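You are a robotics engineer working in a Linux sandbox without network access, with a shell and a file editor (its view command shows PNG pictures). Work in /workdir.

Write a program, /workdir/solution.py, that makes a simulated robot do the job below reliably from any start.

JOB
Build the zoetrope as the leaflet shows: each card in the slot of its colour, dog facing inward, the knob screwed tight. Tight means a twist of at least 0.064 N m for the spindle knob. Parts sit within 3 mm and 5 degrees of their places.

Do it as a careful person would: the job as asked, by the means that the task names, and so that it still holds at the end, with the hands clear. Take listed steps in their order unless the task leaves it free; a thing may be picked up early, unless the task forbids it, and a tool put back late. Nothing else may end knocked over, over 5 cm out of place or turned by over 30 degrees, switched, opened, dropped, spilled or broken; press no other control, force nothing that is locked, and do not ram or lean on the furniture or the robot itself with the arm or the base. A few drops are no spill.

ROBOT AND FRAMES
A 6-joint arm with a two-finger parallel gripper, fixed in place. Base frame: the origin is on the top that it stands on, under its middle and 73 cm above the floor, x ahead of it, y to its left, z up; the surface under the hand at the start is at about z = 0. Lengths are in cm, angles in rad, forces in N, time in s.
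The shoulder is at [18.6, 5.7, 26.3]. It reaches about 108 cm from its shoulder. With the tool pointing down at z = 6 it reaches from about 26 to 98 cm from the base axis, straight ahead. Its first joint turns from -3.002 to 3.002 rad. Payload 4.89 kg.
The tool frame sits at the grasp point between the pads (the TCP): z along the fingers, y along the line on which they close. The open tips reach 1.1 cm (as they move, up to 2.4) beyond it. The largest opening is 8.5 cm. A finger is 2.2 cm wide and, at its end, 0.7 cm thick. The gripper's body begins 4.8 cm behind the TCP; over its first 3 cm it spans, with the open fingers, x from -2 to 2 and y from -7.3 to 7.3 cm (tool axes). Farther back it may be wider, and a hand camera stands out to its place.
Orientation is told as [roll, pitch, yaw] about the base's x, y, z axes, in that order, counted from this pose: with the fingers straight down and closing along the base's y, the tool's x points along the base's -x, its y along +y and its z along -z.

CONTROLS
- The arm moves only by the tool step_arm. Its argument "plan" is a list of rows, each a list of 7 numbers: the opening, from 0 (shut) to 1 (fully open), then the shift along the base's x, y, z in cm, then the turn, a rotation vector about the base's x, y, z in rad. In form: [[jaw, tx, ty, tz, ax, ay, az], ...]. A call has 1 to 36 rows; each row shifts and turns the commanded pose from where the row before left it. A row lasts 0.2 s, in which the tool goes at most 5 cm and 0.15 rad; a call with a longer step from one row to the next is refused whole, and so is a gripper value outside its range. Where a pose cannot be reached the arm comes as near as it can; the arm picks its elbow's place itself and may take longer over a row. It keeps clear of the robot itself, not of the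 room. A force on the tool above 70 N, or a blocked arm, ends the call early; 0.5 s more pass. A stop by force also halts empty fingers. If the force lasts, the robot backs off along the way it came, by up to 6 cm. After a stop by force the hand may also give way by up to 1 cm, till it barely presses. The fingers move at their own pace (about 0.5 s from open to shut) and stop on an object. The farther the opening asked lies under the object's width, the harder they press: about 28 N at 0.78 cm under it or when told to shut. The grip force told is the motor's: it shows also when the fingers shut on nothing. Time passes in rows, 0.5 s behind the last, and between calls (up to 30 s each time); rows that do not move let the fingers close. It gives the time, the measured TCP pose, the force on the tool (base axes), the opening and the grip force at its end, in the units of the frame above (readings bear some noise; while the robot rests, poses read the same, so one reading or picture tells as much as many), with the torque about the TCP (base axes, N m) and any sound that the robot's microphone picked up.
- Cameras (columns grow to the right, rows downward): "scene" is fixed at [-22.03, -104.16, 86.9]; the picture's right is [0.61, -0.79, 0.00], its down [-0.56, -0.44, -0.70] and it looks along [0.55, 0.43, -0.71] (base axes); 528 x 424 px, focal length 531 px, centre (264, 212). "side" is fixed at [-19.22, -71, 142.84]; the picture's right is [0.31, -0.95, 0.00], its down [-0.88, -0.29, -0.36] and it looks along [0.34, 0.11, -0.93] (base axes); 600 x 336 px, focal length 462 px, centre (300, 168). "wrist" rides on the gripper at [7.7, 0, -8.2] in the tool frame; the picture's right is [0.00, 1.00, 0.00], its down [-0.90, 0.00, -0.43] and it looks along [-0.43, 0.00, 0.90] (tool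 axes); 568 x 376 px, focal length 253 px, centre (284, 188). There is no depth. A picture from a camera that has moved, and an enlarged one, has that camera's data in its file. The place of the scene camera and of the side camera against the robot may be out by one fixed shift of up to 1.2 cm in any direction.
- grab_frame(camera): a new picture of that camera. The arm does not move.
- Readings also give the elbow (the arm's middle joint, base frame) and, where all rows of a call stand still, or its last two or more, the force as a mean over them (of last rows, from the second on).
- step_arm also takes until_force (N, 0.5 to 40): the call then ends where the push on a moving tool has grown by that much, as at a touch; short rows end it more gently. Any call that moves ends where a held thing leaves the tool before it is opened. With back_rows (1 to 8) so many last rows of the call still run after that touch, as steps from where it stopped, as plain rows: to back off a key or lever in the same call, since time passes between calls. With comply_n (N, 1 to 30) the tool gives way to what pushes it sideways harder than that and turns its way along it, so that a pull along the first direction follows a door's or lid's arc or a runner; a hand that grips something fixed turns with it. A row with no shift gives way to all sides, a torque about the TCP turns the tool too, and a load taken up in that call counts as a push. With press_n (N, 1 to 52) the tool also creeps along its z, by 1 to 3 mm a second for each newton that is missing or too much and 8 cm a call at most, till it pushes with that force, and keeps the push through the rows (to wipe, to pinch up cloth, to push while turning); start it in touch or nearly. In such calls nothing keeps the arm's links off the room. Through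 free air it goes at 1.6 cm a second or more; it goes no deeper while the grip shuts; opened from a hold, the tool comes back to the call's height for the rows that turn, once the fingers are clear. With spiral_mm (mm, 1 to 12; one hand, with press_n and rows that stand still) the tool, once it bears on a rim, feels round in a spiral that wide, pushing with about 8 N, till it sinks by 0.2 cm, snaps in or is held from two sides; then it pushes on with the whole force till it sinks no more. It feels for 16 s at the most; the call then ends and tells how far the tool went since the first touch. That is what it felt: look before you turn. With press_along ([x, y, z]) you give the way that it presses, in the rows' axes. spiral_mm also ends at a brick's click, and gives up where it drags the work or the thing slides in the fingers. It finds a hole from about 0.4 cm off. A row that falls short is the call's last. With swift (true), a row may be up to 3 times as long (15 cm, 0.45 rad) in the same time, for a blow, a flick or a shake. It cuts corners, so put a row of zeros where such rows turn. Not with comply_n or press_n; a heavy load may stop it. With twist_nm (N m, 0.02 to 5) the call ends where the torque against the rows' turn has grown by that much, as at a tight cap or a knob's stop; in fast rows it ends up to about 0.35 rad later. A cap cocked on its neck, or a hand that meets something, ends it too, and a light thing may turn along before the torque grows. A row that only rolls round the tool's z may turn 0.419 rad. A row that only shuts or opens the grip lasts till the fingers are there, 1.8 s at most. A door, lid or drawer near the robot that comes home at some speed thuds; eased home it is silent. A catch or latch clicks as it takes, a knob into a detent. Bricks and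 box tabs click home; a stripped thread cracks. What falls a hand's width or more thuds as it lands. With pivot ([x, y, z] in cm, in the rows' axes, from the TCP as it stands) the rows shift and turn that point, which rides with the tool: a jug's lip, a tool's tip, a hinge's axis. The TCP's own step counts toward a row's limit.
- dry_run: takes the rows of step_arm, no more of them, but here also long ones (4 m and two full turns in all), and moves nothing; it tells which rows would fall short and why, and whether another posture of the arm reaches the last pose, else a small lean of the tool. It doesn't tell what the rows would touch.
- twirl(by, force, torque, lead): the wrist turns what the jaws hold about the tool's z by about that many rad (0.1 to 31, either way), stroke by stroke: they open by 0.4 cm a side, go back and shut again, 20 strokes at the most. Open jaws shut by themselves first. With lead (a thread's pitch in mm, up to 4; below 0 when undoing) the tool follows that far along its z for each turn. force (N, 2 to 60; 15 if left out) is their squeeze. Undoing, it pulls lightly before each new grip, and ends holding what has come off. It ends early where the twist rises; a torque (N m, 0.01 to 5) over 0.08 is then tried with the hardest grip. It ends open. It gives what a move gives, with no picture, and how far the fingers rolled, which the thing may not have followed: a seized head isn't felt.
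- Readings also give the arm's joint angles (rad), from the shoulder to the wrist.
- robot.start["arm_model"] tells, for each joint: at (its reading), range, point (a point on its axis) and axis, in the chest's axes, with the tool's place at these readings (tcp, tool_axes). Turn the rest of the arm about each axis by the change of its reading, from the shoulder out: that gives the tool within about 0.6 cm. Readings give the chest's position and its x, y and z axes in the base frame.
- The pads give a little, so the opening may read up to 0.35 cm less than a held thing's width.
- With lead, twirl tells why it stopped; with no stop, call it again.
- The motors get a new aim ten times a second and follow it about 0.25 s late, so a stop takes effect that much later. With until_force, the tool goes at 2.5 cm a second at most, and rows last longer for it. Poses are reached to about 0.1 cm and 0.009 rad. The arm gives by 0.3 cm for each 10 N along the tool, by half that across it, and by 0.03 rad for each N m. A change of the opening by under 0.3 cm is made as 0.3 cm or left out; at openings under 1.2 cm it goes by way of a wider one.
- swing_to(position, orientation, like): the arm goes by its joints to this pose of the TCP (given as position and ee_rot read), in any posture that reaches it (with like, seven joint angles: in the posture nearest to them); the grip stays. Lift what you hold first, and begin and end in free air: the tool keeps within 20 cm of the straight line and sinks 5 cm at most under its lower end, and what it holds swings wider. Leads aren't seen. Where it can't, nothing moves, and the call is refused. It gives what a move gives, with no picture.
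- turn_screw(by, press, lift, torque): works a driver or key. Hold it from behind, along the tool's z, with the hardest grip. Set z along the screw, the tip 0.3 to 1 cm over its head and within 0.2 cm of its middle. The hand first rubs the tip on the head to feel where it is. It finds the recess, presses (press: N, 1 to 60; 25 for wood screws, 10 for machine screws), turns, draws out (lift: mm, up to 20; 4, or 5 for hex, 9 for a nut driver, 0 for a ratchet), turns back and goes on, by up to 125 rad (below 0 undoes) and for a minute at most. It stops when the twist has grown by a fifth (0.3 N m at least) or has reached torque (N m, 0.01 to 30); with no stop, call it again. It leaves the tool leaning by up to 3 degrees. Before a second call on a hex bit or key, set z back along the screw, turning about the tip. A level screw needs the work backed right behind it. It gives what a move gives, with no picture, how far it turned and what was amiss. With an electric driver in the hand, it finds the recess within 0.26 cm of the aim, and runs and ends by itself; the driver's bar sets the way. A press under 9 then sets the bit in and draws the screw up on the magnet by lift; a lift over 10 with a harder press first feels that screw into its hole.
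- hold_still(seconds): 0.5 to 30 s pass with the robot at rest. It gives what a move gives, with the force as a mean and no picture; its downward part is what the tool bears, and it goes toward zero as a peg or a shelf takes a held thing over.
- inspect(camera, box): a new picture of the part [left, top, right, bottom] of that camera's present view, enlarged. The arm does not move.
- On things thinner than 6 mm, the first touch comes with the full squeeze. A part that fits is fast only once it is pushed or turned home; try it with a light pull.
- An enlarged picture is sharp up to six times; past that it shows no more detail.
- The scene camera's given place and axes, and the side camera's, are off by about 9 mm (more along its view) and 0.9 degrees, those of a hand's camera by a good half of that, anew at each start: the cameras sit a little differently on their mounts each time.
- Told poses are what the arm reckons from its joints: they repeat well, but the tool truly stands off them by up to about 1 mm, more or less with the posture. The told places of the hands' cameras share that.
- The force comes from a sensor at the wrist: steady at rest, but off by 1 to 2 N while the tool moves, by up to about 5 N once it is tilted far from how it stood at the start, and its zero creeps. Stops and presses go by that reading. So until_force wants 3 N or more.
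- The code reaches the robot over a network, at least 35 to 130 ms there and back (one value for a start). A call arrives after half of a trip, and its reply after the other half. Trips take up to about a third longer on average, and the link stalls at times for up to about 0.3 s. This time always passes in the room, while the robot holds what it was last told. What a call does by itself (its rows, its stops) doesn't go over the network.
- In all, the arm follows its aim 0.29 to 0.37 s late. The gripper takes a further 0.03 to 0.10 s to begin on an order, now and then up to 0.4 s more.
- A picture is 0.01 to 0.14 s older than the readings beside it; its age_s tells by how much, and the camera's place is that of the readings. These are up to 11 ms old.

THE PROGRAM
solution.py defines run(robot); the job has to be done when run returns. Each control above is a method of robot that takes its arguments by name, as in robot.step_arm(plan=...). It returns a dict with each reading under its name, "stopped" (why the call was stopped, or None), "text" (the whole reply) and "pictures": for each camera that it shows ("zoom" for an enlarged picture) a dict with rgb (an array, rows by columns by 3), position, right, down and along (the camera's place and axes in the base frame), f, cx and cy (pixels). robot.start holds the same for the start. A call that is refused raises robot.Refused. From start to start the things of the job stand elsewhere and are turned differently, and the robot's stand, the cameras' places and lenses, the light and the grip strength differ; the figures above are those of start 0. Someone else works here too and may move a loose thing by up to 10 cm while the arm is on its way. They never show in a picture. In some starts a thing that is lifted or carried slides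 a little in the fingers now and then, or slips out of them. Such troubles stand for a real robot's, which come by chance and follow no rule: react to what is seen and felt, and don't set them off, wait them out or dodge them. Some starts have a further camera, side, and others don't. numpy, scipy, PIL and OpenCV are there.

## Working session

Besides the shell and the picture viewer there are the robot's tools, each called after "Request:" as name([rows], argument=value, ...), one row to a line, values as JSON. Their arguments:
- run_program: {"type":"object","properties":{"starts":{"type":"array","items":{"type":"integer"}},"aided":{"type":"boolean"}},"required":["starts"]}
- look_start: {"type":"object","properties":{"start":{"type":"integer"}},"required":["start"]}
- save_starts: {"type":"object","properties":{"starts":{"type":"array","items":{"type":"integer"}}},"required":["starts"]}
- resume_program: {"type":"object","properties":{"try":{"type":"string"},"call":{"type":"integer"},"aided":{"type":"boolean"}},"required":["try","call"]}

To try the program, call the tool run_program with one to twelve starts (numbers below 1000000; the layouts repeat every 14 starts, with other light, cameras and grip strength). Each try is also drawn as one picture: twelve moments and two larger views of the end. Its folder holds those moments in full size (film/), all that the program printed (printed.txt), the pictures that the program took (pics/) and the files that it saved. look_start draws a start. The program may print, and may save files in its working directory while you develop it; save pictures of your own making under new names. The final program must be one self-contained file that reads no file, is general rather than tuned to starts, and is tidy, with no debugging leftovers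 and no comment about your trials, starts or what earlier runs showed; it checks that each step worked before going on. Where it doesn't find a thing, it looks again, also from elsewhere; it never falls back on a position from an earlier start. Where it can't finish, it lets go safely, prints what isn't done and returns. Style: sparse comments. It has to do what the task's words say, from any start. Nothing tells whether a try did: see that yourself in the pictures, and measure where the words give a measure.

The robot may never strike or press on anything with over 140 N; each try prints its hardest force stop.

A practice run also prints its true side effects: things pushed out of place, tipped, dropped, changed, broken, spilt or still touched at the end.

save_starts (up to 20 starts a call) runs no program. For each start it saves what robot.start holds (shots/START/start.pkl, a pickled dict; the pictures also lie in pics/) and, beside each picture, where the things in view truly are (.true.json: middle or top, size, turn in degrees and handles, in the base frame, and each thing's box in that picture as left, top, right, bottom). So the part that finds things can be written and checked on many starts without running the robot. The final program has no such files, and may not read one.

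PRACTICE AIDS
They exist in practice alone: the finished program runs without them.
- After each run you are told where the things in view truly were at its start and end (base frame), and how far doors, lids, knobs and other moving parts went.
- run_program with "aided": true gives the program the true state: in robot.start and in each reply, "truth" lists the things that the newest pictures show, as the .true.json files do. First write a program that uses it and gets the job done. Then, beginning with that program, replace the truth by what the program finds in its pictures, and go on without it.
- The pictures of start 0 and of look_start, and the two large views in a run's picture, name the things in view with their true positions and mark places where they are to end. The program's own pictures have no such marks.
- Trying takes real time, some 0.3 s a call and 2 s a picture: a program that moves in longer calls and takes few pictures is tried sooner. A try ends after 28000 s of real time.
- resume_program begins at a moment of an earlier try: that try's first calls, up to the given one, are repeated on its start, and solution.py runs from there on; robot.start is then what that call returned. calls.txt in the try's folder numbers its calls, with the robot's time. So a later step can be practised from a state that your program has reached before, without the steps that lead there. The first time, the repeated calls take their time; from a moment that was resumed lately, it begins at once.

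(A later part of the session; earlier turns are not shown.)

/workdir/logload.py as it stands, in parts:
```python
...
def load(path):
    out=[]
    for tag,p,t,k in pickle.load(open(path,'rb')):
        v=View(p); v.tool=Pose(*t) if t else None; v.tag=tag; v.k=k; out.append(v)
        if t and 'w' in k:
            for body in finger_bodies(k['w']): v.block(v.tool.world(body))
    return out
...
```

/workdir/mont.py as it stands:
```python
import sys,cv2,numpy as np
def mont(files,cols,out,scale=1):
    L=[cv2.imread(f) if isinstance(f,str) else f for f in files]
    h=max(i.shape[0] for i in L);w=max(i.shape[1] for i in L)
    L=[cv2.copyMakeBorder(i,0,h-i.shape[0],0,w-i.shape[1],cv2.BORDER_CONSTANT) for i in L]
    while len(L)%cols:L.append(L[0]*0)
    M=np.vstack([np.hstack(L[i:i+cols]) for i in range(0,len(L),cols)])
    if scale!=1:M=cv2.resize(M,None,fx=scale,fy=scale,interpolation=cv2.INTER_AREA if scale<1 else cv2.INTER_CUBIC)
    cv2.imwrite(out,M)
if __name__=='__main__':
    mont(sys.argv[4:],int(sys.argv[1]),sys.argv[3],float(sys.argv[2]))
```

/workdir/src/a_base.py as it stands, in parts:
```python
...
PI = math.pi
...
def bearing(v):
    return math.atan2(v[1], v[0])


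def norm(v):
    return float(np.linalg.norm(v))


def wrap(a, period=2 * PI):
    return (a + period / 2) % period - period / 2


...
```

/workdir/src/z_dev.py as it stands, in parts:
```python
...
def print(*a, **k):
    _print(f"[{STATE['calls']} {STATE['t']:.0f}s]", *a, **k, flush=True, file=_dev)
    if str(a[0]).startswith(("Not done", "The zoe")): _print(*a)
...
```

```bash
cd /workdir; cat src/c_fit.py src/d_parts.py
```

```text
def fall(strips, kind):
    """How strongly the colour changes from a part to its outside along strips across its edge."""
    def drop(level):
        return (level[:, :-4] + level[:, 1:-3] - level[:, 3:-1] - level[:, 4:]) / 2

    r, g, b = np.moveaxis(strips, -1, 0)
    total = r + g + b + 20
    if kind == "red":
        return drop((r - g) / total)
    if kind == "brass":
        return drop((0.65 * r + 0.35 * g - b) / total)
    if kind == "white":
        return drop(0.25 * np.log(b + 12))
    if kind == "any":
        return 0.25 * np.linalg.norm(drop(np.log(strips + 25)), axis=-1)
    half = strips.shape[1] // 2
    inner, outer = np.median(strips[:, :half], (0, 1)), np.median(strips[:, half:], (0, 1))
    return drop(strips @ (inner - outer)) * 2 / (norm(inner - outer) * (inner + outer).sum() + 1e-6)


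def circle(radius, z, kind, inward=False, count=72):
    a = np.arange(count) * 2 * PI / count
    out = np.stack([np.cos(a), np.sin(a), 0 * a], 1)
    return out * radius + UP * z, np.cross(UP, out), -out if inward else out, kind


def segment(a, b, outward, kind, count=10):
    points = np.linspace(a, b, count)
    return points, np.tile(np.subtract(b, a) / norm(np.subtract(b, a)), (count, 1)), np.tile(outward, (count, 1)), kind


def silhouette(profile, eye, kind, inward=False, count=72):
    """The rim of a turned part as seen from `eye`; the profile lists (radius, height)."""
    out, along, _, _ = circle(1.0, 0.0, kind, count=count)
    profile = np.array(profile, float)
    rings = out[:, None] * profile[:, :1] + UP * profile[:, 1:]
    normal = np.cross(along[:, None], rings - eye)
    normal /= np.linalg.norm(normal, axis=-1, keepdims=True)
    normal *= np.sign(np.sum(normal * out[:, None], -1, keepdims=True)) * (-1 if inward else 1)
    overhang = np.einsum("aik,aijk->aij", normal, rings[:, None] - rings[:, :, None]).max(-1)
    pick = np.arange(count), overhang.argmin(1)
    return rings[pick], along, normal[pick], kind


def trace(view, pose, outline, reach):
    """Looks for each edge of an outline within `reach`; gives points, pixels found, normals and the number sought."""
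    found, sought = [(np.zeros((0, 3)), np.zeros((0, 2)), np.zeros((0, 2)))], 0
    for points, along, outward, kind in outline:
        world = pose.world(points)
        pixels = view.project(world)
        keep = view.shows(pixels, 3)
        if not keep.any():
            continue
        points, world, pixels = points[keep], world[keep], pixels[keep]
        tangent = view.project(world + 0.01 * along[keep] @ pose.axes.T) - pixels
        tangent /= np.linalg.norm(tangent, axis=1, keepdims=True) + 1e-12
        normal = tangent[:, ::-1] * [1, -1]
        normal *= np.sign(np.sum(normal * (view.project(world + 0.01 * outward[keep] @ pose.axes.T) - pixels), 1))[:, None]
        span = max(reach * view.scale(world.mean(0)), 2.5)
        steps = np.arange(-math.ceil(span) - 3, math.ceil(span) + 4)
        strip = view.sample(pixels[:, None, None] + steps[:, None, None] * normal[:, None, None]
                            + np.arange(-2, 3)[:, None] * tangent[:, None, None]).mean(2)
        change = fall(strip, kind)
        steps = steps[2:-2]
        best = (change * (1 - 0.4 * (steps / steps[-1]) ** 2))[:, 1:-1].argmax(1) + 1
        before, peak, after = (change[np.arange(len(best)), best + k] for k in (-1, 0, 1))
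        offset = steps[best] + np.clip((before - after) / np.minimum(2 * (before + after - 2 * peak), -1e-9), -1, 1)
        good = (peak > 0.03) & (np.abs(offset) < steps[-1] - 0.5)
        found.append((points[good], (pixels + offset[:, None] * normal)[good], normal[good]))
        sought += len(pixels)
    return (*(np.concatenate(part) for part in zip(*found)), sought)


def solve(misfit, start, spread, tolerance):
    """Robust Gauss-Newton; `spread` is each unknown's prior deviation from zero, 0 to hold it."""
    x, spread = np.array(start, float), np.array(spread, float)
    free = np.flatnonzero(spread)
    for _ in range(6):
        r = misfit(x) / tolerance
        jacobian = np.stack([(misfit(x + 1e-4 * np.eye(len(x))[i]) / tolerance - r) / 1e-4 for i in free], 1)
        weighted = jacobian.T / (1 + r ** 2) ** 1.5
        x[free] -= np.linalg.solve(weighted @ jacobian + np.diag(spread[free] ** -2.0),
                                   weighted @ r + x[free] * spread[free] ** -2.0)
    return x


def edge_misfit(view, pose, marks):
    points, pixels, normals, _ = marks
    return np.sum((view.project(pose.world(points)) - pixels) * normals, 1) / view.scale(pose.at)


def fit(views, shape, guess, spread, reaches):
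    """Fits a shape's edges in pictures; gives its pose and the share of the edges that agree."""
    x, pose = np.zeros(6), guess
    for reach in reaches:
        marks = [trace(v, pose, shape(pose.local(v.eye.at)), reach) for v in views]
        if sum(len(m[0]) for m in marks) < 8:
            return guess, 0.0

        def misfit(d):
            moved = guess.nudged(d)
            return np.concatenate([edge_misfit(v, moved, m) for v, m in zip(views, marks)])

        x = solve(misfit, x, spread, max(reach / 3, 0.02))
        pose = guess.nudged(x)
    limit = max(0.04, 1.2 / views[0].scale(pose.at))
    return pose, float(np.sum(np.abs(misfit(x)) < limit)) / sum(m[3] for m in marks)


def likeliest(view, shape, poses, handicaps=0.0):
    """Of many poses, the one whose outline runs best along edges of the picture."""
    middle = poses[len(poses) // 2]
    outline = shape(middle.local(view.eye.at))
    points, along = (np.concatenate([edge[k] for edge in outline]) for k in (0, 1))
    blur = max(1.0, 0.035 * view.scale(middle.at))
    shades = cv2.GaussianBlur(np.log(view.smooth + 25), (0, 0), blur)
    slopes = [cv2.Sobel(shades, cv2.CV_32F, *d) * blur / 8 for d in ((1, 0), (0, 1))]
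    at, axes = np.array([p.at for p in poses]), np.array([p.axes for p in poses])
    pixels, ahead = (view.project(np.einsum("pij,nj->pni", axes, q) + at[:, None]) for q in (points, points + 0.01 * along))
    tangent = (ahead - pixels) / (np.linalg.norm(ahead - pixels, axis=-1, keepdims=True) + 1e-12)
    du, dv = (cv2.remap(s, pixels.astype(np.float32), None, cv2.INTER_LINEAR) for s in slopes)
    across = np.linalg.norm(du * tangent[..., 1:] - dv * tangent[..., :1], axis=-1)
    astray = np.linalg.norm(du * tangent[..., :1] + dv * tangent[..., 1:], axis=-1)
    strength = np.maximum(across - 2 * astray, 0)
    score = np.where(view.shows(pixels), strength / (strength + 0.06), 0.15).mean(1)
    return poses[int((score - handicaps).argmax())]


SPINDLE_TOP = 8.2
TIGHT = 0.064
SLOT_RADIUS, SLOT_FLOOR, SLOT_TOP = 6.79, 0.6, 2.0
CARD_HALF, CARD_THICK, CARD_TALL, CARD_BAND = 2.5, 0.3, 7.8, 1.65


def foot_shape(eye):
    return [silhouette([(6.29, 0.15), (6.36, 1.1)], eye, "red")]


def collar_shape(eye):
    return [silhouette([(1.195, 0.03), (1.195, 1.8)], eye, "brass")]


def knob_shape(eye):
    return [silhouette([(1.11, 0.0), (1.475, 1.15), (1.475, 2.175), (1.09, 2.4)], eye, "brass")]


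def near_collar_shape(eye):
    return collar_shape(eye) + [circle(1.195, 1.8, "any", count=36), circle(0.513, 1.8, "any", count=28)]


def near_knob_shape(eye):
    return knob_shape(eye) + [circle(1.09, 2.39, "any", count=40)]


def washer_shape(eye, kind="white"):
    return [silhouette([(1.3, 0.0), (1.3, 0.3)], eye, kind), silhouette([(0.432, 0.06), (0.432, 0.27)], eye, kind, True, 24)]


def shaded_washer_shape(eye):
    return washer_shape(eye, "any")


def ring_shape(eye):
    return [silhouette([(8.09, 0.0), (8.09, 1.3)], eye, "red"), silhouette([(6.31, 0.72), (6.26, 1.24)], eye, "red", True)]


def sector(k):
    return standing((0, 0), 0.62, -k * PI / 4)


def sector_shape(eye):
    edges, slope = [], math.tan(PI / 8)
    for k in range(8):
        s = sector(k)
        edges.append(segment(s.world([3.6, -1.1, 0]), s.world([3.6, 1.1, 0]), -s.axes[:, 0], "step", 8))
        for side in (1, -1):
            ends = [s.world([x, side * (x * slope - 0.2), 0]) for x in (3.8, 4.9)]
            edges.append(segment(*ends, side * s.axes[:, 1], "step", 5))
    return edges


def slot(k):
    """Where card k stands on the turntable; a card's y axis leaves its picture side."""
    return standing(SLOT_RADIUS * heading(-k * PI / 4), SLOT_FLOOR, PI / 2 - k * PI / 4)


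def box_outline(low, high, eye, kind):
    """The edges of a box that bound it as seen from `eye`."""
    edges, bounds = [], np.array([low, high], float)
    for i in range(3):
        j, k = (i + 1) % 3, (i + 2) % 3
        for a in (0, 1):
            for b in (0, 1):
                corner, out = bounds[0].copy(), np.zeros(3)
                corner[j], corner[k], out[j], out[k] = bounds[a, j], bounds[b, k], 2 * a - 1, 2 * b - 1
                facing = (eye - corner) * out
                if facing[j] * facing[k] < 0:
                    way = np.eye(3)[i] * (bounds[1, i] - bounds[0, i])
                    normal = np.cross(way, corner - eye)
                    normal *= np.sign(normal @ out) / norm(normal)
                    inset = min(0.3, 0.12 / norm(way))
                    count = int(np.clip(norm(way) * 3, 3, 14))
                    edges.append(segment(corner + inset * way, corner + (1 - inset) * way, normal, kind, count))
    return edges


def band_shape(eye):
    return box_outline((-CARD_HALF, -CARD_THICK / 2, CARD_TALL - CARD_BAND), (CARD_HALF, CARD_THICK / 2, CARD_TALL), eye, "step")


def held_card_shape(eye):
    """Of a card seen edge on: the near lower corner, the start of the band and the far upper corner."""
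    near = math.copysign(CARD_HALF, eye[0])
    return [segment([x, -0.06, z], [x, 0.06, z], UP, "any", 5) for x, z in ((near, 0.0), (near, CARD_TALL - CARD_BAND), (-near, CARD_TALL))]


def carried(shape, pose):
    """A shape in the axes in which `pose` places it."""
    return lambda eye: [(pose.world(points), along @ pose.axes.T, out @ pose.axes.T, kind)
                        for points, along, out, kind in shape(pose.local(eye))]


class Part:
    """`width` is what the jaws span, `tips` where the fingertips go above the underside."""

    def __init__(self, name, shape, held_shape, radius, tall, width, tips, rest=0.0):
        self.name, self.shape, self.held_shape = name, shape, held_shape
        self.radius, self.tall, self.width, self.tips, self.rest = radius, tall, width, tips, rest

    def hull(self, margin=0.0):
        if self.shape is band_shape:
            return box(*[(-half - margin, half + margin) for half in (CARD_HALF, CARD_THICK / 2)], (-margin, CARD_TALL + margin))
        return drum(self.radius + margin, -margin, self.tall + margin)


COLOUR_NAMES = ("red", "orange", "yellow", "green", "teal", "blue", "purple", "pink")
COLLAR = Part("collar", collar_shape, near_collar_shape, 1.2, 1.8, 2.4, 0.3)
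WASHER = Part("washer", washer_shape, shaded_washer_shape, 1.3, 0.3, 2.6, -0.25, 2.1)
TURNTABLE = Part("turntable", sector_shape, sector_shape, 7.95, 2.0, 2.8, 1.0)
KNOB = Part("knob", knob_shape, near_knob_shape, 1.5, 2.4, 2.95, 0.8)
RING = Part("ring", ring_shape, ring_shape, 8.1, 1.3, 1.85, 0.2)
CARDS = [Part(f"{colour} card", band_shape, held_card_shape, CARD_HALF, CARD_TALL, CARD_THICK, 4.9, 1.6) for colour in COLOUR_NAMES]
FOOT_TOP, COLLAR_TOP, TURNTABLE_SEAT, HUB_TOP, KNOB_SEAT, RING_SEAT = 2.0, 3.8, 4.1, 6.9, 7.25, 11.65
```

```bash
cd /workdir; cat src/e_spot.py
```

```text
# ln(red / green) and ln(blue / green) of the eight card colours, then of the other materials
PALETTE = np.array([(1.1, -0.33), (0.8, -1.3), (0.27, -1.55), (-0.5, -1.05), (-0.85, -0.2), (-0.33, 0.45), (0.6, 0.52),
                    (0.65, 0.1), (-0.15, -0.2), (0.12, -0.2), (0.33, -0.5), (0.5, -0.8), (0.28, -1.0)], np.float32)
RED, YELLOW, TABLE, WHITE, WOOD, SHADED_WOOD, BRASS = 0, 2, 8, 9, 10, 11, 12


def chroma(colours):
    logs = np.log(colours + 4)
    return logs[..., ::2] - logs[..., 1:2]


def material(colours):
    c = chroma(colours)
    return np.argmin([(c[..., 0] - a) ** 2 + 0.5 * (c[..., 1] - b) ** 2 for a, b in PALETTE], 0)


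class Plan:
    """A picture laid out on a level, as if seen from straight above."""

    def __init__(self, view, middle, half, z, cell):
        steps = np.arange(-half, half + cell / 2, cell)
        self.corner, self.cell = np.asarray(middle[:2]) - half, cell
        x, y = np.meshgrid(middle[0] + steps, middle[1] + steps)
        self.points = np.stack([x, y, np.full_like(x, z)], -1)
        pixels = view.project(self.points)
        self.seen = view.shows(pixels)
        self.colour = view.sample(pixels)
        self.material, self.warmth = material(self.colour), chroma(self.colour)[..., 0]

    def share(self, mask, inner, outer):
        """For each place, how much of a ring round it the mask fills; unseen cells count half."""
        n = math.ceil(outer / self.cell)
        distance = np.hypot(*np.mgrid[-n:n + 1, -n:n + 1]) * self.cell
        ring = ((distance >= inner) & (distance <= outer)).astype(np.float32)
        level = np.where(self.seen, mask - 0.5, 0).astype(np.float32)
        return cv2.filter2D(level, -1, ring / ring.sum(), borderType=cv2.BORDER_CONSTANT) + 0.5

    def peaks(self, score, least, apart):
        found = []
        while score.max() > least and len(found) < 6:
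            cell = cv2.minMaxLoc(score)[3]
            found.append((float(score.max()), standing(self.corner + np.array(cell) * self.cell)))
            cv2.circle(score, cell, int(apart / self.cell), -1, -1)
        return found


def blobs(view, mask, z):
    """Whole patches of a mask, laid on a level: pose, length, width and area."""
    for contour in cv2.findContours(mask.astype(np.uint8), cv2.RETR_EXTERNAL, cv2.CHAIN_APPROX_NONE)[0]:
        pixels = contour[:, 0].astype(float)
        if len(pixels) >= 12 and view.shows(pixels).all():
            outline = view.on_level(pixels, z)[:, :2].astype(np.float32)
            middle, sides, angle = cv2.minAreaRect(outline)
            pixel = 1 / view.scale(vec(middle, z))
            area = cv2.contourArea(outline) + pixel * sum(sides)
            yaw = math.radians(angle) + (PI / 2 if sides[1] > sides[0] else 0)
            yield standing(middle, 0.0, yaw), max(sides) + pixel, min(sides) + pixel, area


def spot_foot(view, middle, half):
    plan = Plan(view, middle, half, 1.0, 0.4)
    return plan.peaks(plan.share(plan.warmth > 0.5, 0, 5.6) * (0.3 + 0.7 * plan.share(plan.warmth < 0.05, 7.5, 9.5)), 0.6, 10)


def spot_ring(view, middle, half):
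    plan = Plan(view, middle, half, 1.0, 0.4)
    red = (plan.warmth > 0.45) & ~np.isin(plan.material, (WOOD, SHADED_WOOD))
    return plan.peaks(plan.share(red, 6.7, 7.8) * plan.share(plan.warmth < 0.05, 2, 5.4) * plan.share(~red, 9, 10), 0.4, 10)


def dial(view, pose):
    """Turns and shifts a turntable until its sectors' colours match the picture; gives the match and the pose."""
    angles = np.arange(120) * PI / 60
    spots = np.array([[vec(r * heading(a), 0.62) for a in angles] for r in (4.0, 5.0)])
    wheel = PALETTE[-((np.arange(120) + 7) // 15) % 8] - PALETTE[:8].mean(0)
    wheels = np.array([np.roll(wheel, k, 0) for k in range(120)])
    best = 0.0, pose
    for shift in box(*[np.arange(-2, 3) * 0.4] * 2, (0.0,)):
        pixels = view.project(spots + pose.at + shift)
        shown = view.shows(pixels)[..., None]
        if shown.mean() > 0.5:
            seen = chroma(view.sample(pixels))
            seen = (seen - (seen * shown).sum((0, 1)) / shown.sum()) * shown
            match = np.einsum("rac,kac->k", seen, wheels) / np.sqrt(np.sum(seen ** 2) * ((wheels ** 2).sum(2) @ shown.sum((0, 2))) + 1e-9)
            if match.max() > best[0]:
                best = float(match.max()), Pose(pose.at + shift, turn(UP * angles[match.argmax()]))
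    return best


def spot_turntable(view, middle, half, z=0.0):
    plan = Plan(view, middle, half, z + 1.3, 0.4)
    pale = np.isin(plan.material, (WHITE, WOOD, SHADED_WOOD))
    score = plan.share(pale, 6.3, 7.6) * plan.share(plan.material != WHITE, 0, 5.2) * plan.share(pale, 0, 3)
    score *= 0.3 + 0.7 * plan.share(~pale, 8.6, 10)
    found = [dial(view, standing(pose.at, z)) for _, pose in plan.peaks(score, 0.2, 5)]
    return sorted((sighting for sighting in found if sighting[0] > 0.74), key=lambda sighting: -sighting[0])


def spot_small(view):
    """Sightings of the washers, the brass parts and the cards."""
    kinds, light = material(view.smooth), np.log(view.smooth[..., 1] + 4)
    found, square = {part: [] for part in (WASHER, COLLAR, KNOB, *CARDS)}, np.ones((3, 3))
    white = (kinds == WHITE) & (light > cv2.blur(light, (41, 41)))
    for pose, length, width, area in blobs(view, cv2.morphologyEx(white.astype(np.uint8), cv2.MORPH_OPEN, square), 2.4):
        if 2.0 < width and length < 3.3 and 0.7 < area / (length * width) < 0.9:
            found[WASHER].append((width / length, standing(pose.at, WASHER.rest)))
    brass = np.isin(kinds, (YELLOW, BRASS)) | (view.smooth[..., 1] > 215) & (kinds != TABLE)
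    for pose, length, width, area in blobs(view, cv2.morphologyEx(brass.astype(np.uint8), cv2.MORPH_CLOSE, square), 1.1):
        if 1.7 < width < 3.7 and length < min(5.0, 1.9 * width) and area > 0.55 * length * width:
            for part in (COLLAR, KNOB):
                found[part].append((area / length ** 2 * (1.0 if (width > 2.8) == (part is KNOB) else 0.3), standing(pose.at)))
    for k, card in enumerate(CARDS):
        for pose, length, width, area in blobs(view, kinds == k, card.rest + CARD_TALL - 0.5):
            if 4.2 < length < 6.8 and width < 2.6 and area > 0.45 * length * width:
                found[card].append((1.0, standing(pose.at, card.rest, pose.yaw)))
    return found


def band_colour(views, pose):
    """Which card's colour the top edge of a card at `pose` has."""
    top = pose.world(box(np.linspace(-2, 2, 9), (0.0,), (CARD_TALL,)))
    colours = np.concatenate([view.sample(view.project(top)) for view in views])
    return int(np.argmin(np.linalg.norm(PALETTE[:8] - np.median(chroma(colours), 0), axis=1)))


def fit_card(card, views, rough):
    """The pose of a card near `rough` that may stand askew, or None."""
    k, band = CARDS.index(card), Pose(UP * (CARD_TALL - 1))
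    corners = box((-CARD_HALF, CARD_HALF), (-CARD_THICK / 2, CARD_THICK / 2), (1 - CARD_BAND, 1))
    ways, patches, rough = np.array([heading(a * PI / 12) for a in range(24)]).T, [], rough * band
    for view in views:
        mask = cv2.morphologyEx((material(view.smooth) == k).astype(np.uint8), cv2.MORPH_OPEN, np.ones((3, 3)))
        outlines = cv2.findContours(mask, cv2.RETR_EXTERNAL, cv2.CHAIN_APPROX_NONE)[0]
        near = [c for c in outlines if cv2.pointPolygonTest(c, tuple(view.project(rough.at)), True) > -2 * view.scale(rough.at)]
        patches += [(view, (max(near, key=cv2.contourArea)[:, 0] @ ways).max(0))] if near else []

    def misfit(d):
        return np.concatenate([((view.project(rough.nudged(d).world(corners)) @ ways).max(0) - extent) / view.scale(rough.at)
                               for view, extent in patches])

    x = np.zeros(6)
    for tolerance in (1.5, 0.4, 0.15) if patches else ():
        x = solve(misfit, x, (1, 1, 0.5, 0.03, 0.1, 0.2), tolerance)
    near = rough.nudged(x)
    shape, fits = carried(band_shape, band.inverse()), []
    for upright in (standing(near.at, rough.at[2], near.yaw), rough):
        slides = [upright.nudged([x, y, 0, 0, 0, a]) for x, y, a in grid((0.6, 0.15), (0.5, 0.06), (0.12, 0.02))]
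        fits += [fit(views, shape, guess, (0.3, 0.3, 0.05, 0.003, 0.003, 0.05), (0.12, 0.08, 0.06))
                 for guess in [upright] + [likeliest(view, shape, slides) for view in views]]
    pose, quality = max(fits, key=lambda result: result[1])
    askew, askew_quality = fit(views, shape, near, (0.3, 0.3, 0.3, 0.03, 0.05, 0.05), (0.2, 0.1, 0.06))
    if askew_quality > quality + 0.1:
        pose, quality = askew, askew_quality
    pose = pose * band.inverse()
    return pose if quality > 0.55 and band_colour(views, pose) == k else None


def fit_held_card(view, card, held, knocked):
    """How a card, last known as `held`, sits in the fingers, or None. It may have slid down or, if `knocked`, been tipped."""
    pads = view.tool * Pose([0.0, 0.0, 1.6])
    inside = pads.inverse() * view.tool * held
    shape, down = carried(held_card_shape, inside), -pads.axes[2]
    steps = np.array([0.05, 0.12, 0.25, 0.45, -0.05, -0.12, -0.25, -0.45])[:, None]
    across = [2 * steps * down, -steps * down, steps * [1, 0, 0]]
    points = np.array([edge[0][2] + way for edge, way in zip(shape(pads.local(view.eye.at)), across)])
    view.cover[:], best = 0, (0.5, None)
    for spans, handicap in ((((0, 1), (1.7, 0.04), (0, 1)), 0.0), (((1.2, 0.06), (1.7, 0.06), (0.24, 0.02)), 0.2)):
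        x, z, pitch = (grid(*spans) + [0, 1.1, 0]).T[..., None, None]
        moved = np.stack([points[..., 0] * np.cos(pitch) + points[..., 2] * np.sin(pitch) + x + z * down[0], points[..., 1] + 0 * x,
                          points[..., 2] * np.cos(pitch) - points[..., 0] * np.sin(pitch) + z * down[2]], -1)
        colours = np.concatenate([view.sample(part) for part in np.array_split(view.project(pads.world(moved)), 4)])
        level = np.exp(-np.sum((chroma(colours) - PALETTE[CARDS.index(card)]) ** 2, -1) / 0.4)
        level[:, 0] = np.tanh(np.log(colours[:, 0].sum(-1) / (colours[:, 0, 4:].sum(-1).mean(-1, keepdims=True) + 1) + 0.1))
        change = level[..., :4].mean(-1) - level[..., 4:].mean(-1)
        i = np.argmax(change @ [1.0, 2.0, 1.0] - (0.3 * np.abs(x) + 0.05 * np.abs(z) + np.abs(pitch)).ravel())
        guess = pads.nudged([x.flat[i] + z.flat[i] * down[0], 0, z.flat[i] * down[2], 0, pitch.flat[i], 0])
        pose, quality = fit([view], shape, guess, (0.04, 0, 0.2, 0, 0.008, 0), (0.12, 0.08, 0.05))
        if change[i, 1] > 0.15 and quality - handicap > best[0]:
            best = quality - handicap, view.tool.inverse() * pose * inside
        if best[0] > (0.8 if knocked else 0.5):
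            break
    return best[1]


def fit_hold(view, part, held):
    """How a round part, last known as `held`, sits in the fingers, or None."""
    pads, pose = view.tool * Pose([0.0, 0.0, 1.6]), view.tool * held
    if part is TURNTABLE:
        pose = likeliest(view, part.shape, [pose.nudged([0, 0, z, 0, 0, a]) for z, a in grid((1.2, 0.15), (0.34, 0.02))])
    inside = pads.inverse() * pose
    shape, reaches = carried(part.held_shape, inside), (0.12, 0.08, 0.05)
    if part is WASHER:
        slides, spread = grid((0.8, 0.05), (0, 1), (0, 1)), (0.2, 0.1, 0.003, 0, 0.001, 0)
    elif part.radius < 5:
        slides, spread = grid((0.6, 0.06), (1.3, 0.06), (0.18, 0.06)), (0.2, 0.1, 0.2, 0, 0.1, 0)
    else:
        slides, spread = grid((0.6, 0.06), (1.0, 0.1), (0.18, 0.03)), (0.3, 0.3, 0.3, 0.1, 0.1, 0.1 if part is TURNTABLE else 0)
        reaches = (0.3, 0.15, 0.08)
    guess = likeliest(view, shape, [pads.nudged([x, 0, z, 0, pitch, 0]) for x, z, pitch in slides], np.abs(slides) @ [0.1, 0.04, 0.3])
    pose, quality = fit([view], shape, guess, spread, reaches)
    return view.tool.inverse() * pose * inside if quality > (0.6 if part is WASHER else 0.4) else None


def hand_points(opening):
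    """Points, in tool axes, on the lowest faces of the fingers, the gripper and its camera."""
    def patch(x, y, z):
        return box(*[np.linspace(*side, 2 + int(abs(side[1] - side[0]) / 1.5)) for side in (x, y)], (z,))

    tip, gap = tip_reach(opening), opening / 2
    half = np.vstack([patch((-1.1, 1.1), (gap, gap + 0.8), tip), patch((-1.5, 1.5), (gap + 0.8, gap + 2.4), tip - 3.0),
                      patch((-2.0, 2.0), (0.0, 7.3), -4.8), patch((4.0, 10.3), (0.0, 2.4), -6.3)])
    return np.vstack([half, half * [1, -1, 1], drum(4.2, -9, -13), drum(4.8, -17, -21)])


class Bench:
    """What has been seen on the table."""

    HALF, CELL = 66.0, 0.6

    def __init__(self, middle):
        self.middle = np.array(middle[:2])
        self.sightings, self.false = [], []
        self.bare = self.cells = self.walls = None

    def note(self, view):
        found = spot_small(view) if view.tool else {}
        found[RING] = spot_ring(view, self.middle, self.HALF)
        found[TURNTABLE] = spot_turntable(view, self.middle, self.HALF)
        fresh = [(part, score, pose, view.scale(pose.at)) for part, seen in found.items() for score, pose in seen
                 if not any(part is other and norm(pose.at[:2] - xy) < reach for other, xy, reach in self.false)]
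        self.sightings += fresh
        if view.tool:
            plan = Plan(view, self.middle, self.HALF, 0.0, self.CELL)
            bare = cv2.medianBlur((plan.material == TABLE).astype(np.uint8), 3) > 0
            steep = np.linalg.norm(plan.points[..., :2] - view.eye.at[:2], axis=-1) < 0.6 * view.eye.at[2]
            before = np.zeros_like(bare) if self.bare is None else self.bare
            self.bare, self.cells = np.where(plan.seen, bare | before & ~steep, before), plan.points[..., :2]
            depth = self.inland(cv2.medianBlur(self.bare.astype(np.uint8), 9) == 0)
            self.walls = cv2.dilate(np.where(self.inland(depth < 12) < 17, np.minimum(2.5 * depth, 27), 0), np.ones((3, 3)))
        return fresh

    def inland(self, mask):
        return self.CELL * cv2.distanceTransform(mask.astype(np.uint8), cv2.DIST_L2, 3)

    def headroom(self, points):
        """How far points have to rise to pass over the leaflet and other large things."""
        cells = np.clip((points[:, :2] - self.cells[0, 0]) / self.CELL, 0, len(self.cells) - 1).round().astype(int)
        return max(0.0, float((self.walls[cells[:, 1], cells[:, 0]] + 1 - points[:, 2]).max()))

    def best(self, part):
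        """Where a part most likely is; things near the foot are preferred to those of other kits."""
        seen = [sighting[1:] for sighting in self.sightings if sighting[0] is part and norm(sighting[2].at[:2] - self.middle) < self.HALF]
        groups = [[other for other in seen if norm(other[1].at - pose.at) < 3] for _, pose, _ in seen]
        if not groups:
            return None
        group = max(groups, key=lambda g: min(sum(s[0] for s in g), 3) * math.exp(-norm(g[0][1].at[:2] - self.middle) / 25))
        return max(reversed(group), key=lambda s: min(s[2], 8))[1]

    def forget(self, part, pose, reach=3.5):
        self.sightings = [s for s in self.sightings if s[0] is not part or norm(s[2].at[:2] - pose.at[:2]) > reach]

    def rule_out(self, part, pose, reach=2.0):
        self.forget(part, pose, reach)
        self.false.append((part, pose.at[:2], reach))

    def openness(self, xy, radius):
        """The share of bare table round a point."""
        near = np.linalg.norm(self.cells - xy[:2], axis=-1) < radius
        return float(self.bare[near].mean()) if near.any() else 0.0

    def obstacles(self, xy, spare):
        """Top points of what stands round a place, save within `spare` of it. Wide things are taken to be tall."""
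        distance = np.linalg.norm(self.cells - xy[:2], axis=-1)
        taken = ~self.bare & (distance > spare)
        height = np.clip(1.4 * self.inland(taken), 2.8, 27)
        keep = taken & (distance < spare + 20)
        points = [np.column_stack([self.cells[keep], height[keep]])]
        for pose in filter(None, map(self.best, CARDS)):
            points.append(pose.world(box(np.linspace(-CARD_HALF, CARD_HALF, 6), (0.0,), (CARD_TALL,))))
        return np.vstack(points)


def clearance(tool, hand, obstacles):
    """The least gap between the hand and the obstacles, up to 2 cm."""
    points = tool.world(hand)
    obstacles = obstacles[np.linalg.norm(obstacles[:, :2] - tool.at[:2], axis=1) < 20]
    apart = np.hypot(points[:, None, 0] - obstacles[:, 0], points[:, None, 1] - obstacles[:, 1])
    return float(np.maximum(apart, points[:, None, 2] - obstacles[:, 2]).min(initial=2.0))
```

```bash
cd /workdir; grep -h -B14 -A3 "card stopped" runs/025_start34/dev.txt | cut -c1-200 | head -120
```

```text
[429 643s]      fit <lambda> [ 32.07 -33.91   8.45] q=0.96
[429 643s]      fit <lambda> [ 32.07 -33.91   8.45] q=0.96
[429 643s]      fit <lambda> [ 32.07 -33.91   8.45] q=0.96
[433 648s]  > take yellow card [ 32.07 -33.91   1.65] [ 32.07 -33.91   8.96]
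[446 669s]      fit sector_shape [ 31.05 -61.81   4.16] q=1.00
[447 669s]      fit <lambda> [ 34.01 -59.69  22.37] q=1.00
[447 669s]      hold change [-0.07  0.    0.06] [ 0.   -0.12 -0.  ] w 0.29
[447 669s]      truth picture card [-0.1  -0.02  0.01] tilt 0 mine 0.5
[454 682s]      lower 6.8 True 6.83 [-0.1 -0.6  0.8]
[461 692s]    ! ['stopped in row 13: the force on the tool changed by as much as was ask'] [27.2, -56.28, 13.09] F [-1.0, -0.1, 0.7] w 0.29
[461 692s]      lower 3.76 False 5.75 [-1.  -0.1  0.7]
[462 692s]      fit <lambda> [ 27.17 -56.29  11.52] q=1.00
[462 692s]      hold change [ 0.07  0.   -0.03] [-0.    0.43 -0.  ] w 0.29
[462 692s]      truth picture card [ 0.01 -0.05  0.02] tilt 0 mine 0.5
[462 692s]   the yellow card stopped 1.0 cm above its seat
[466 696s]      fit sector_shape [ 31.04 -61.84   4.15] q=1.00
[467 696s]      fit <lambda> [ 34.   -59.89  22.4 ] q=1.00
[467 696s]      hold change [-0.04 -0.    0.02] [-0.   -0.21 -0.  ] w 0.29
[467 696s]      truth picture card [-0.02 -0.05  0.01] tilt 0 mine 0.3
[469 702s]      lower 6.8 True 6.86 [-0.4 -0.5  0.9]
[471 707s]    ! ['stopped in row 14: the force on the tool changed by as much as was ask'] [27.21, -56.3, 13.02] F [0.0, -0.7, 0.7] w 0.29
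[471 707s]      lower 3.75 False 5.69 [ 0.  -0.7  0.7]
[472 707s]      fit <lambda> [ 27.22 -56.28  11.41] q=1.00
[472 707s]      hold change [-0.04  0.    0.01] [ 0.  -0.2 -0. ] w 0.29
[472 707s]      truth picture card [-0.05 -0.07  0.02] tilt 0 mine 0.3
[472 707s]   the yellow card stopped 0.9 cm above its seat
[476 711s]      fit sector_shape [ 31.   -61.82   4.17] q=1.00
[477 711s]      fit <lambda> [ 34.04 -59.83  22.53] q=1.00
[477 711s]      hold change [ 0.05  0.   -0.02] [ 0.    0.25 -0.  ] w 0.29
[477 711s]      truth picture card [ 0.03 -0.01  0.01] tilt 0 mine 0.4
[484 723s]      lower 6.8 True 6.86 [ 0.3 -0.6  0.4]
[491 733s]    ! ['stopped in row 13: the force on the tool changed by as much as was ask'] [26.97, -56.34, 13.17] F [-0.6, -0.8, 1.8] w 0.29
[491 733s]      lower 3.77 False 5.85 [-0.6 -0.8  1.8]
[492 733s]      fit <lambda> [ 26.98 -56.33  11.56] q=1.00
[492 733s]      hold change [-0.03 -0.    0.01] [ 0.   -0.13  0.  ] w 0.29
[492 733s]      truth picture card [ 0.01 -0.1   0.07] tilt 0 mine 0.3
[492 733s]   the yellow card stopped 1.1 cm above its seat
[496 737s]      fit sector_shape [ 31.07 -61.85   4.17] q=1.00
[497 737s]      fit <lambda> [ 34.03 -59.9   22.41] q=1.00
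[497 737s]      hold change [-0.02  0.    0.01] [-0.   -0.15  0.  ] w 0.29
[497 737s]      truth picture card [-0.06 -0.04  0.03] tilt 0 mine 0.2
[504 749s]      lower 6.8 True 6.91 [ 0.  -0.5  0.7]
[507 755s]    ! ['stopped in row 14: the force on the tool changed by as much as was ask'] [27.25, -56.25, 13.11] F [-0.3, -0.1, 0.9] w 0.29
[507 755s]      lower 3.77 False 5.76 [-0.3 -0.1  0.9]
[508 755s]      fit <lambda> [ 27.24 -56.25  11.52] q=0.67
[508 755s]      hold change [ 0.02  0.   -0.01] [-0.   0.1  0. ] w 0.29
[508 755s]      truth picture card [-0.07 -0.1   0.03] tilt 0 mine 0.2
[508 755s]   the yellow card stopped 1.0 cm above its seat
[512 759s]      fit sector_shape [ 31.05 -61.83   4.16] q=1.00
[513 759s]      fit <lambda> [ 34.13 -59.83  22.4 ] q=1.00
[513 759s]      hold change [-0.01  0.    0.  ] [-0.  -0.1 -0. ] w 0.29
[513 759s]      truth picture card [-0.06 -0.02  0.04] tilt 0 mine 0.1
[520 772s]      lower 6.8 True 6.74 [ 0.3 -0.8  0.9]
[523 777s]    ! ['stopped in row 13: the force on the tool changed by as much as was ask'] [27.23, -56.43, 13.21] F [0.1, -0.7, 1.3] w 0.29
[523 777s]      lower 3.76 False 5.87 [ 0.1 -0.7  1.3]
[524 777s]      fit <lambda> [ 27.23 -56.43  11.61] q=0.67
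[524 777s]      hold change [-0. -0. -0.] [-0.    0.01 -0.  ] w 0.29
[524 777s]      truth picture card [-0.06 -0.12  0.03] tilt 0 mine 0.1
[524 777s]   the yellow card stopped 1.1 cm above its seat
[528 781s]      fit sector_shape [ 31.03 -61.85   4.16] q=1.00
[529 781s]      fit <lambda> [ 34.04 -59.82  22.43] q=1.00
[529 781s]      hold change [-0.  0.  0.] [-0.   -0.02 -0.  ] w 0.29
```

```bash
cd /workdir; for d in runs/025*; do echo $d $(grep -c "card stopped" $d/dev.txt) $(grep "card stopped" $d/dev.txt | awk '{print $4":"$7}' | tr '\n' ' '); done; cat lv.py; cat logload.py; cat sub.py; ls runs/025_start34
```

```text
runs/025_start19 0
runs/025_start26 2 blue:0.9 pink:1.0
runs/025_start27 1 red:1.0
runs/025_start29 2 purple:1.0 purple:0.9
runs/025_start34 5 yellow:1.0 yellow:0.9 yellow:1.1 yellow:1.0 yellow:1.1
runs/025_start41 3 teal:1.0 teal:1.0 teal:1.1
runs/025_start42 2 blue:1.0 pink:1.0
runs/025_start46 3 purple:1.0 pink:1.1 pink:1.1
runs/025_start49 4 blue:1.1 purple:1.1 purple:1.1 purple:1.1
runs/025_start50 3 purple:1.0 purple:1.1 purple:1.1
runs/025_start52 2 yellow:1.0 green:1.0
runs/025_start53 1 yellow:1.0
# usage: lv.py run out cols call1 call2 ... | tag:xyz  (draws fits)
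from logload import *
run,out,cols=sys.argv[1:4]
V=load(glob.glob(f'runs/{run}*/log.pkl')[0])
sel=[]
for a in sys.argv[4:]:
    if a=='list':
        for v in V: print(v.k['call'],v.tag,[round(f[0],2) for f in v.k['fits']])
    elif a.startswith('tag:'): sel+=[v for v in V if v.tag.startswith(a[4:])]
    elif '-' in a:
        lo,hi=map(int,a.split('-')); sel+=[v for v in V if lo<=v.k['call']<=hi]
    else: sel+=[min(V,key=lambda v:abs(v.k['call']-int(a)))]
ims=[]
for v in sel:
    im=np.clip(v.rgb[...,::-1]*1.3,0,255).astype(np.uint8).copy()
    if not os.environ.get('RAW'):
      for (q,pts),col in zip(v.k['fits'],[(255,255,0),(0,255,255),(255,0,255),(0,255,0)]*9):
        for p in v.project(pts): cv2.circle(im,tuple((np.clip(p,-999,9999)*16).round().astype(int).tolist()),14,col,-1,cv2.LINE_AA,4)
    im=cv2.resize(im,(568,376))
    cv2.putText(im,f"{v.k['call']} {v.tag[:34]} {[round(f[0],2) for f in v.k['fits']][:4]}",(4,14),0,0.45,(255,255,255),1,cv2.LINE_AA)
    ims.append(im)
if ims: mont(ims,int(cols),out)
import pickle,sys,os,json,glob
for f in ('a_base','b_arm','c_fit','d_parts','e_spot'): exec(open(f'/workdir/src/{f}.py').read())
from mont import mont
np.set_printoptions(precision=3,suppress=True,linewidth=150)
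def load(path):
    out=[]
    for tag,p,t,k in pickle.load(open(path,'rb')):
        v=View(p); v.tool=Pose(*t) if t else None; v.tag=tag; v.k=k; out.append(v)
        if t and 'w' in k:
            for body in finger_bodies(k['w']): v.block(v.tool.world(body))
    return out
def draw(v,pose,outline,im=None,col=(255,255,0),gain=1.5):
    im=np.clip(v.rgb[...,::-1]*gain,0,255).astype(np.uint8).copy() if im is None else im
    for o in outline:
        for p in v.project(pose.world(o[0])): cv2.circle(im,tuple((np.clip(p,-999,9999)*16).round().astype(int).tolist()),14,col,-1,cv2.LINE_AA,4)
    return im
def sub(f,a,b):
    s=open(f).read(); assert s.count(a)==1,(f,a,s.count(a)); open(f,'w').write(s.replace(a,b))
def between(f,a,b,new):
    s=open(f).read(); assert s.count(a)==1,(a,s.count(a)); i=s.index(a); j=s.index(b,i+1); open(f,'w').write(s[:i]+new+s[j:])
A='src/a_base.py';B='src/b_arm.py';C='src/c_fit.py';D='src/d_parts.py';E='src/e_spot.py';F='src/f_build.py';Z='src/z_dev.py'
calls.txt
dev.txt
film
film.png
log.pkl
pics
printed.txt
solution.py
```

```bash
cd /workdir; sed -n '/^\[529 /,$p' runs/025_start34/dev.txt | head -24 | cut -c1-200; echo; grep -h -E "lower 3\.|card check" runs/025_start34/dev.txt runs/025_start49/dev.txt| cut -c1-150; sed -n 455,463p runs/025_start34/calls.txt | cut -c1-400
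```

```text
[529 781s]      fit <lambda> [ 34.04 -59.82  22.43] q=1.00
[529 781s]      hold change [-0.  0.  0.] [-0.   -0.02 -0.  ] w 0.29
[529 781s]      truth picture card [-0.07 -0.03  0.01] tilt 0 mine 0.1
[532 789s]      lower 6.8 True 6.69 [ 0.2 -0.4  0.6]
[535 797s]    ! ['stopped in row 25: the force on the tool changed by as much as was ask'] [27.15, -56.22, 11.81] F [-0.1, -0.5, 1.3] w 0.29
[535 797s]      lower 3.76 False 4.47 [-0.1 -0.5  1.3]
[541 807s]      fit sector_shape [ 31.02 -61.82   4.12] q=1.00
[542 807s]      fit <lambda> [ 27.11 -56.32  11.5 ] q=0.95
[542 807s]      fit <lambda> [ 27.11 -56.32  11.5 ] q=0.95
[542 807s]      fit <lambda> [ 27.11 -56.32  11.5 ] q=0.95
[542 807s]      fit <lambda> [ 27.11 -56.32  11.5 ] q=0.95
[542 807s]      fit <lambda> [ 27.11 -56.33  11.48] q=0.95
[542 807s]    card check 2 [ 0.07  0.06 -0.02]
[542 807s]  > set_card 3
[545 810s]    located green card [ 38.92 -84.78   1.6 ] 86
[555 817s]      fit <lambda> [ 38.99 -84.77   8.41] q=0.98
[555 817s]      fit <lambda> [ 38.99 -84.77   8.41] q=0.98
[555 817s]      fit <lambda> [ 38.99 -84.77   8.41] q=0.98
[555 817s]      fit <lambda> [ 38.99 -84.77   8.41] q=0.98
[555 817s]      fit <lambda> [ 38.99 -84.77   8.41] q=0.98
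[555 817s]      fit <lambda> [ 38.99 -84.77   8.41] q=0.98
[555 817s]      fit <lambda> [ 38.98 -84.77   8.41] q=0.98
[561 823s]  > take green card [ 38.98 -84.76   1.61] [ 39.   -84.48   9.04]
[574 841s]      fit sector_shape [ 30.98 -61.79   4.17] q=1.00

[177 208s]      lower 3.1 False 4.11 [-0.5 -0.2  0. ]
[362 552s]      lower 3.75 False 4.46 [-0.6 -0.9  1.4]
[369 562s]    card check 0 [ 0.06 -0.22  0.  ]
[411 622s]      lower 3.76 False 4.51 [ 0.2 -0.9  1.2]
[418 633s]    card check 1 [ 0.06 -0.09 -0.  ]
[461 692s]      lower 3.76 False 5.75 [-1.  -0.1  0.7]
[471 707s]      lower 3.75 False 5.69 [ 0.  -0.7  0.7]
[491 733s]      lower 3.77 False 5.85 [-0.6 -0.8  1.8]
[507 755s]      lower 3.77 False 5.76 [-0.3 -0.1  0.9]
[523 777s]      lower 3.76 False 5.87 [ 0.1 -0.7  1.3]
[535 797s]      lower 3.76 False 4.47 [-0.1 -0.5  1.3]
[542 807s]    card check 2 [ 0.07  0.06 -0.02]
[586 864s]      lower 3.77 False 4.48 [-0.1 -0.3  1.6]
[593 869s]    card check 3 [ 0.1   0.03 -0.01]
[636 929s]      lower 3.76 False 4.5 [-0.6 -0.2  1.3]
[643 935s]    card check 4 [ 0.07  0.02 -0.02]
[687 994s]      lower 3.75 False 4.49 [-0.3 -0.1  1.5]
[694 999s]    card check 5 [0.08 0.08 0.02]
[729 1048s]      lower 3.75 False 4.47 [-0.1  0.   1.5]
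[736 1053s]    card check 6 [0.05 0.04 0.02]
[772 1105s]      lower 3.74 False 4.51 [ 0.4 -0.1  1.6]
[779 1115s]    card check 7 [0.02 0.03 0.04]
[258 266s]      lower 3.1 False 4.1 [-2.5 -0.3  0.2]
[434 589s]      lower 3.77 False 4.48 [-0.2  0.2  0.5]
[441 594s]    card check 0 [ 0.04 -0.05 -0.02]
[473 636s]      lower 3.77 False 4.49 [-0.6 -0.2  1.1]
[480 642s]    card check 1 [ 0.02  0.02 -0.02]
[517 692s]      lower 3.76 False 4.5 [-0.1  0.4  1. ]
[524 697s]    card check 2 [ 0.07 -0.07  0.01]
[568 755s]      lower 3.79 False 4.49 [-0.2  0.1  1.4]
[575 765s]    card check 3 [0.11 0.04 0.02]
[614 820s]      lower 3.76 False 4.47 [-0.8 -0.3  0.4]
[621 829s]    card check 4 [0.11 0.03 0.01]
[696 918s]      lower 3.78 False 5.82 [-0.2 -0.2  0.8]
[712 942s]      lower 3.79 False 4.48 [ 0.4 -0.6  0.9]
[719 951s]    card check 5 [ 0.09  0.01 -0.02]
[758 1003s]      lower 3.76 False 5.77 [-0.4 -0.2  0.5]
[778 1028s]      lower 3.76 False 5.82 [-0.2 -0.1  0.9]
[795 1049s]      lower 3.76 False 5.9 [-0.5 -0.1  0.9]
[811 1072s]      lower 3.76 False 4.5 [-0.2 -0.7  1. ]
[818 1082s]    card check 6 [-0.03  0.03  0.02]
[855 1132s]      lower 3.74 False 4.54 [-0.1  0.2  1.2]
[862 1137s]    card check 7 [0.06 0.04 0.02]
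455 682.9 s step_arm
456 684.0 s step_arm
457 685.2 s step_arm
458 686.3 s step_arm
459 687.5 s step_arm
460 688.6 s step_arm
461 692.0 s step_arm
462 692.1 s inspect
463 692.4 s dry_run
```

```bash
cd /workdir; cat t_cal.py; cat src/x_geo.py | head -50; cut -c1-1500 runs/025_start34/printed.txt | tail -8
```

```text
from logload import *
# refit the hand camera's mount from all logged views of the bare foot (calibration + survey)
for f in sorted(sum([glob.glob(f'runs/{r}*/log.pkl') for r in sys.argv[1:]],[])):
    V=load(f)
    cal=[v for v in V if v.tag.startswith('calibrate')][-8:]
    sur=[v for v in V if v.k['call']>cal[-1].k['call']][:4]
    m1=sur[0].tool.inverse()*sur[0].eye; m0=cal[0].tool.inverse()*cal[0].eye
    T=[t for t in cal[0].k['truth'] if t['name']=='zoetrope foot'][0]
    W=[(v,[t for t in v.k['truth'] if t['name']=='slotted turntable'][0]) for v in V if v.tag.startswith('measure/measure_stand') and v.k['fits']]
    errs=[];cs=[]
    for v,t in W:
        p,q=fit([v],sector_shape,standing(t['centre'],4.1,math.radians(t['yaw'])+PI/2),(1,1,.03,0,0,.1),(.2,.1,.06))
        if q>.8: errs.append(math.degrees(wrap(p.yaw-math.radians(t['yaw']),PI/4))); cs.append(v.tool.local(p.at)-v.tool.local(vec(t['centre'],4.1)))
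    print(f[5:16],'cal change',np.round(m1.at-m0.at,2),np.round(np.degrees(rotvec(m1.axes@m0.axes.T)),2),'wheel yaw err',np.round(np.mean(errs),2),np.round(np.std(errs),2),len(errs),'centre err (tool)',np.round(np.mean(cs,0),3))

import pickle
def box(c,r,z0,z1):
    return np.array([[c[0]+r*math.cos(a),c[1]+r*math.sin(a),z] for a in np.arange(12)*PI/6 for z in (z0,z1)])
def run(robot):
    a=Arm(robot); L=[]
    T={}
    for t in robot.start['truth']: T.setdefault(t['name'],[]).append(np.array(t['centre']))
    def shot(tag,c,r,z0,z1):
        v=a.look(box(c,r,z0,z1)); L.append((tag,dict(rgb=v.rgb,f=v.f,cx=v.centre[0]+.5,cy=v.centre[1]+.5,position=v.told_at,right=v.told_axes[:,0],down=v.told_axes[:,1],along=v.told_axes[:,2]),a.reply))
        print(tag,a.reply['position'],a.reply['ee_rot'],a.reply['stopped'])
    def up(): a.move(vec(a.aim,18),lean=(0,0))
    def to(c,z,yaw):
        up(); a.move(vec(c,18),yaw); a.move(vec(c,z))
    foot=T['zoetrope foot'][0]
    m=a.mid_yaw(foot)
    for k,dy in enumerate((2.4,1.2,0,-1.2,-2.4)):
        a.move(vec(foot,18),m+dy); shot('foot',foot,7.5,0,2); shot('spindle',foot,1.2,5,8.5)
        a.move(vec(foot,12)); shot('foot',foot,7.5,0,2); shot('spindle',foot,1.2,5,8.5)
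    for dy in (0,1.5):
        y=m+dy
        a.move(vec(foot,18),y)
        a.move(vec(foot[:2]-heading(y)*5,12),y,heading(y)*.5); shot('foot',foot,7.5,0,8); shot('spindle',foot,1.2,5,8.5)
        up()
    for name,r,h,z in (('bearing collar',2,1.8,5),('spindle knob',2.3,2.4,6),('nylon washer',2.5,2.5,7),('rim ring',9,1.3,12)):
        c=T[name][0]; m=a.mid_yaw(c)
        for dy in (0,1.2,-1.2):
            to(c,z,m+dy); shot(name,c,r,0,h)
        y=m
        up(); a.move(vec(c,18),y)
        a.move(vec(c[:2]-heading(y)*3,z+2),y,heading(y)*.55); shot(name,c,r,0,h)
        up()
    c=T['slotted turntable'][0]; m=a.mid_yaw(c); out=(c[:2]-a.axis)/a.radius(c)
    for dy,back,z in ((2.9,6,14),(2.9,4,10),(2,6,14),(-2.5,6,14),(1.2,7,14)):
        p=c[:2]-out*back
        up(); a.move(vec(p,18),m+dy); a.move(vec(p,z),lean=out*.2)
        shot('table',c,8.5,0,2.8); shot('hub',c,2,0,2.8)
    cards=np.array(T['picture card'])
    c=cards[0]; m=a.mid_yaw(c)
    for dy in (0,1.2,-1.2,2.4):
        to(c,14,m+dy); shot('card',c,3.5,2,9.4)
    up()
    for w in (8.52,6,4.5,3,1.5,0):
        a.jaws(w); shot('fingers',a.at,5,14,18)
    pickle.dump(L,open('geo.pkl','wb'))
The zoetrope is built.
```

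```bash
cd /workdir; cat > t_slot.py <<'EOF'
from logload import *
rows=[]
for f in sorted(sum([glob.glob(f'runs/{r}*/log.pkl') for r in sys.argv[1:]],[])):
    L=pickle.load(open(f,'rb'))
    tr=L[-1][3]['truth']
    W=[t for t in tr if t['name']=='slotted turntable'][0]
    out=[]
    for t in tr:
        if t['name']=='picture card':
            d=np.array(t['centre'][:2])-W['centre'][:2]
            if norm(d)<8:
                a=wrap(bearing(d)-math.radians(W['yaw']),PI/4)
                out.append((norm(d),a*6.79,math.degrees(wrap(math.radians(t['yaw']-W['yaw']),PI/4)),t['tilt']))
    out=np.array(out); print(f[5:16],len(out),out.mean(0),out.std(0)); rows.append(out)
print(W); print([t for t in tr if t['name']=='picture card'][0])
print(np.vstack(rows).mean(0),np.vstack(rows).min(0),np.vstack(rows).max(0))
EOF
python t_slot.py 025
```

```text
025_start19 8 [6.797 0.063 0.    0.375] [0.055 0.04  0.    0.484]
025_start26 8 [ 6.804 -0.005  0.     0.   ] [0.038 0.053 0.    0.   ]
025_start27 8 [ 6.788  0.039 -0.     0.125] [0.028 0.05  0.    0.331]
025_start29 8 [6.812 0.01  0.    0.125] [0.047 0.023 0.    0.331]
025_start34 8 [6.779 0.054 0.    0.5  ] [0.07  0.047 0.    0.707]
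025_start41 8 [ 6.791 -0.039 -0.     0.125] [0.041 0.053 0.    0.331]
025_start42 8 [6.768 0.    0.    0.25 ] [0.042 0.04  0.    0.433]
025_start46 8 [ 6.781 -0.009 -0.     0.5  ] [0.074 0.044 0.    0.5  ]
025_start49 8 [6.809 0.031 0.    0.125] [0.036 0.039 0.    0.331]
025_start50 8 [ 6.77  -0.033  0.     0.375] [0.041 0.072 0.    0.484]
025_start52 8 [6.79  0.051 0.    0.375] [0.054 0.06  0.    0.484]
025_start53 8 [ 6.797  0.054 -0.     0.125] [0.036 0.038 0.    0.331]
{'name': 'slotted turntable', 'centre': [16.3, -49.5, 5.5], 'size': [15.8, 15.8, 2.8], 'yaw': -176.0, 'tilt': 0, 'foot_top_z': [4.1, 6.9]}
{'name': 'picture card', 'centre': [16.8, -56.3, 8.6], 'size': [5.0, 0.3, 7.8], 'yaw': -176.0, 'tilt': 0, 'foot_top_z': [4.7, 12.5]}
[ 6.791  0.018 -0.     0.25 ] [ 6.64  -0.141 -0.     0.   ] [6.92  0.175 0.    2.   ]
```

```bash
cd /workdir; RAW=1 python lv.py 025_start34 /tmp/a.png 2 462 492 446 541
```

```text
(no output)
```

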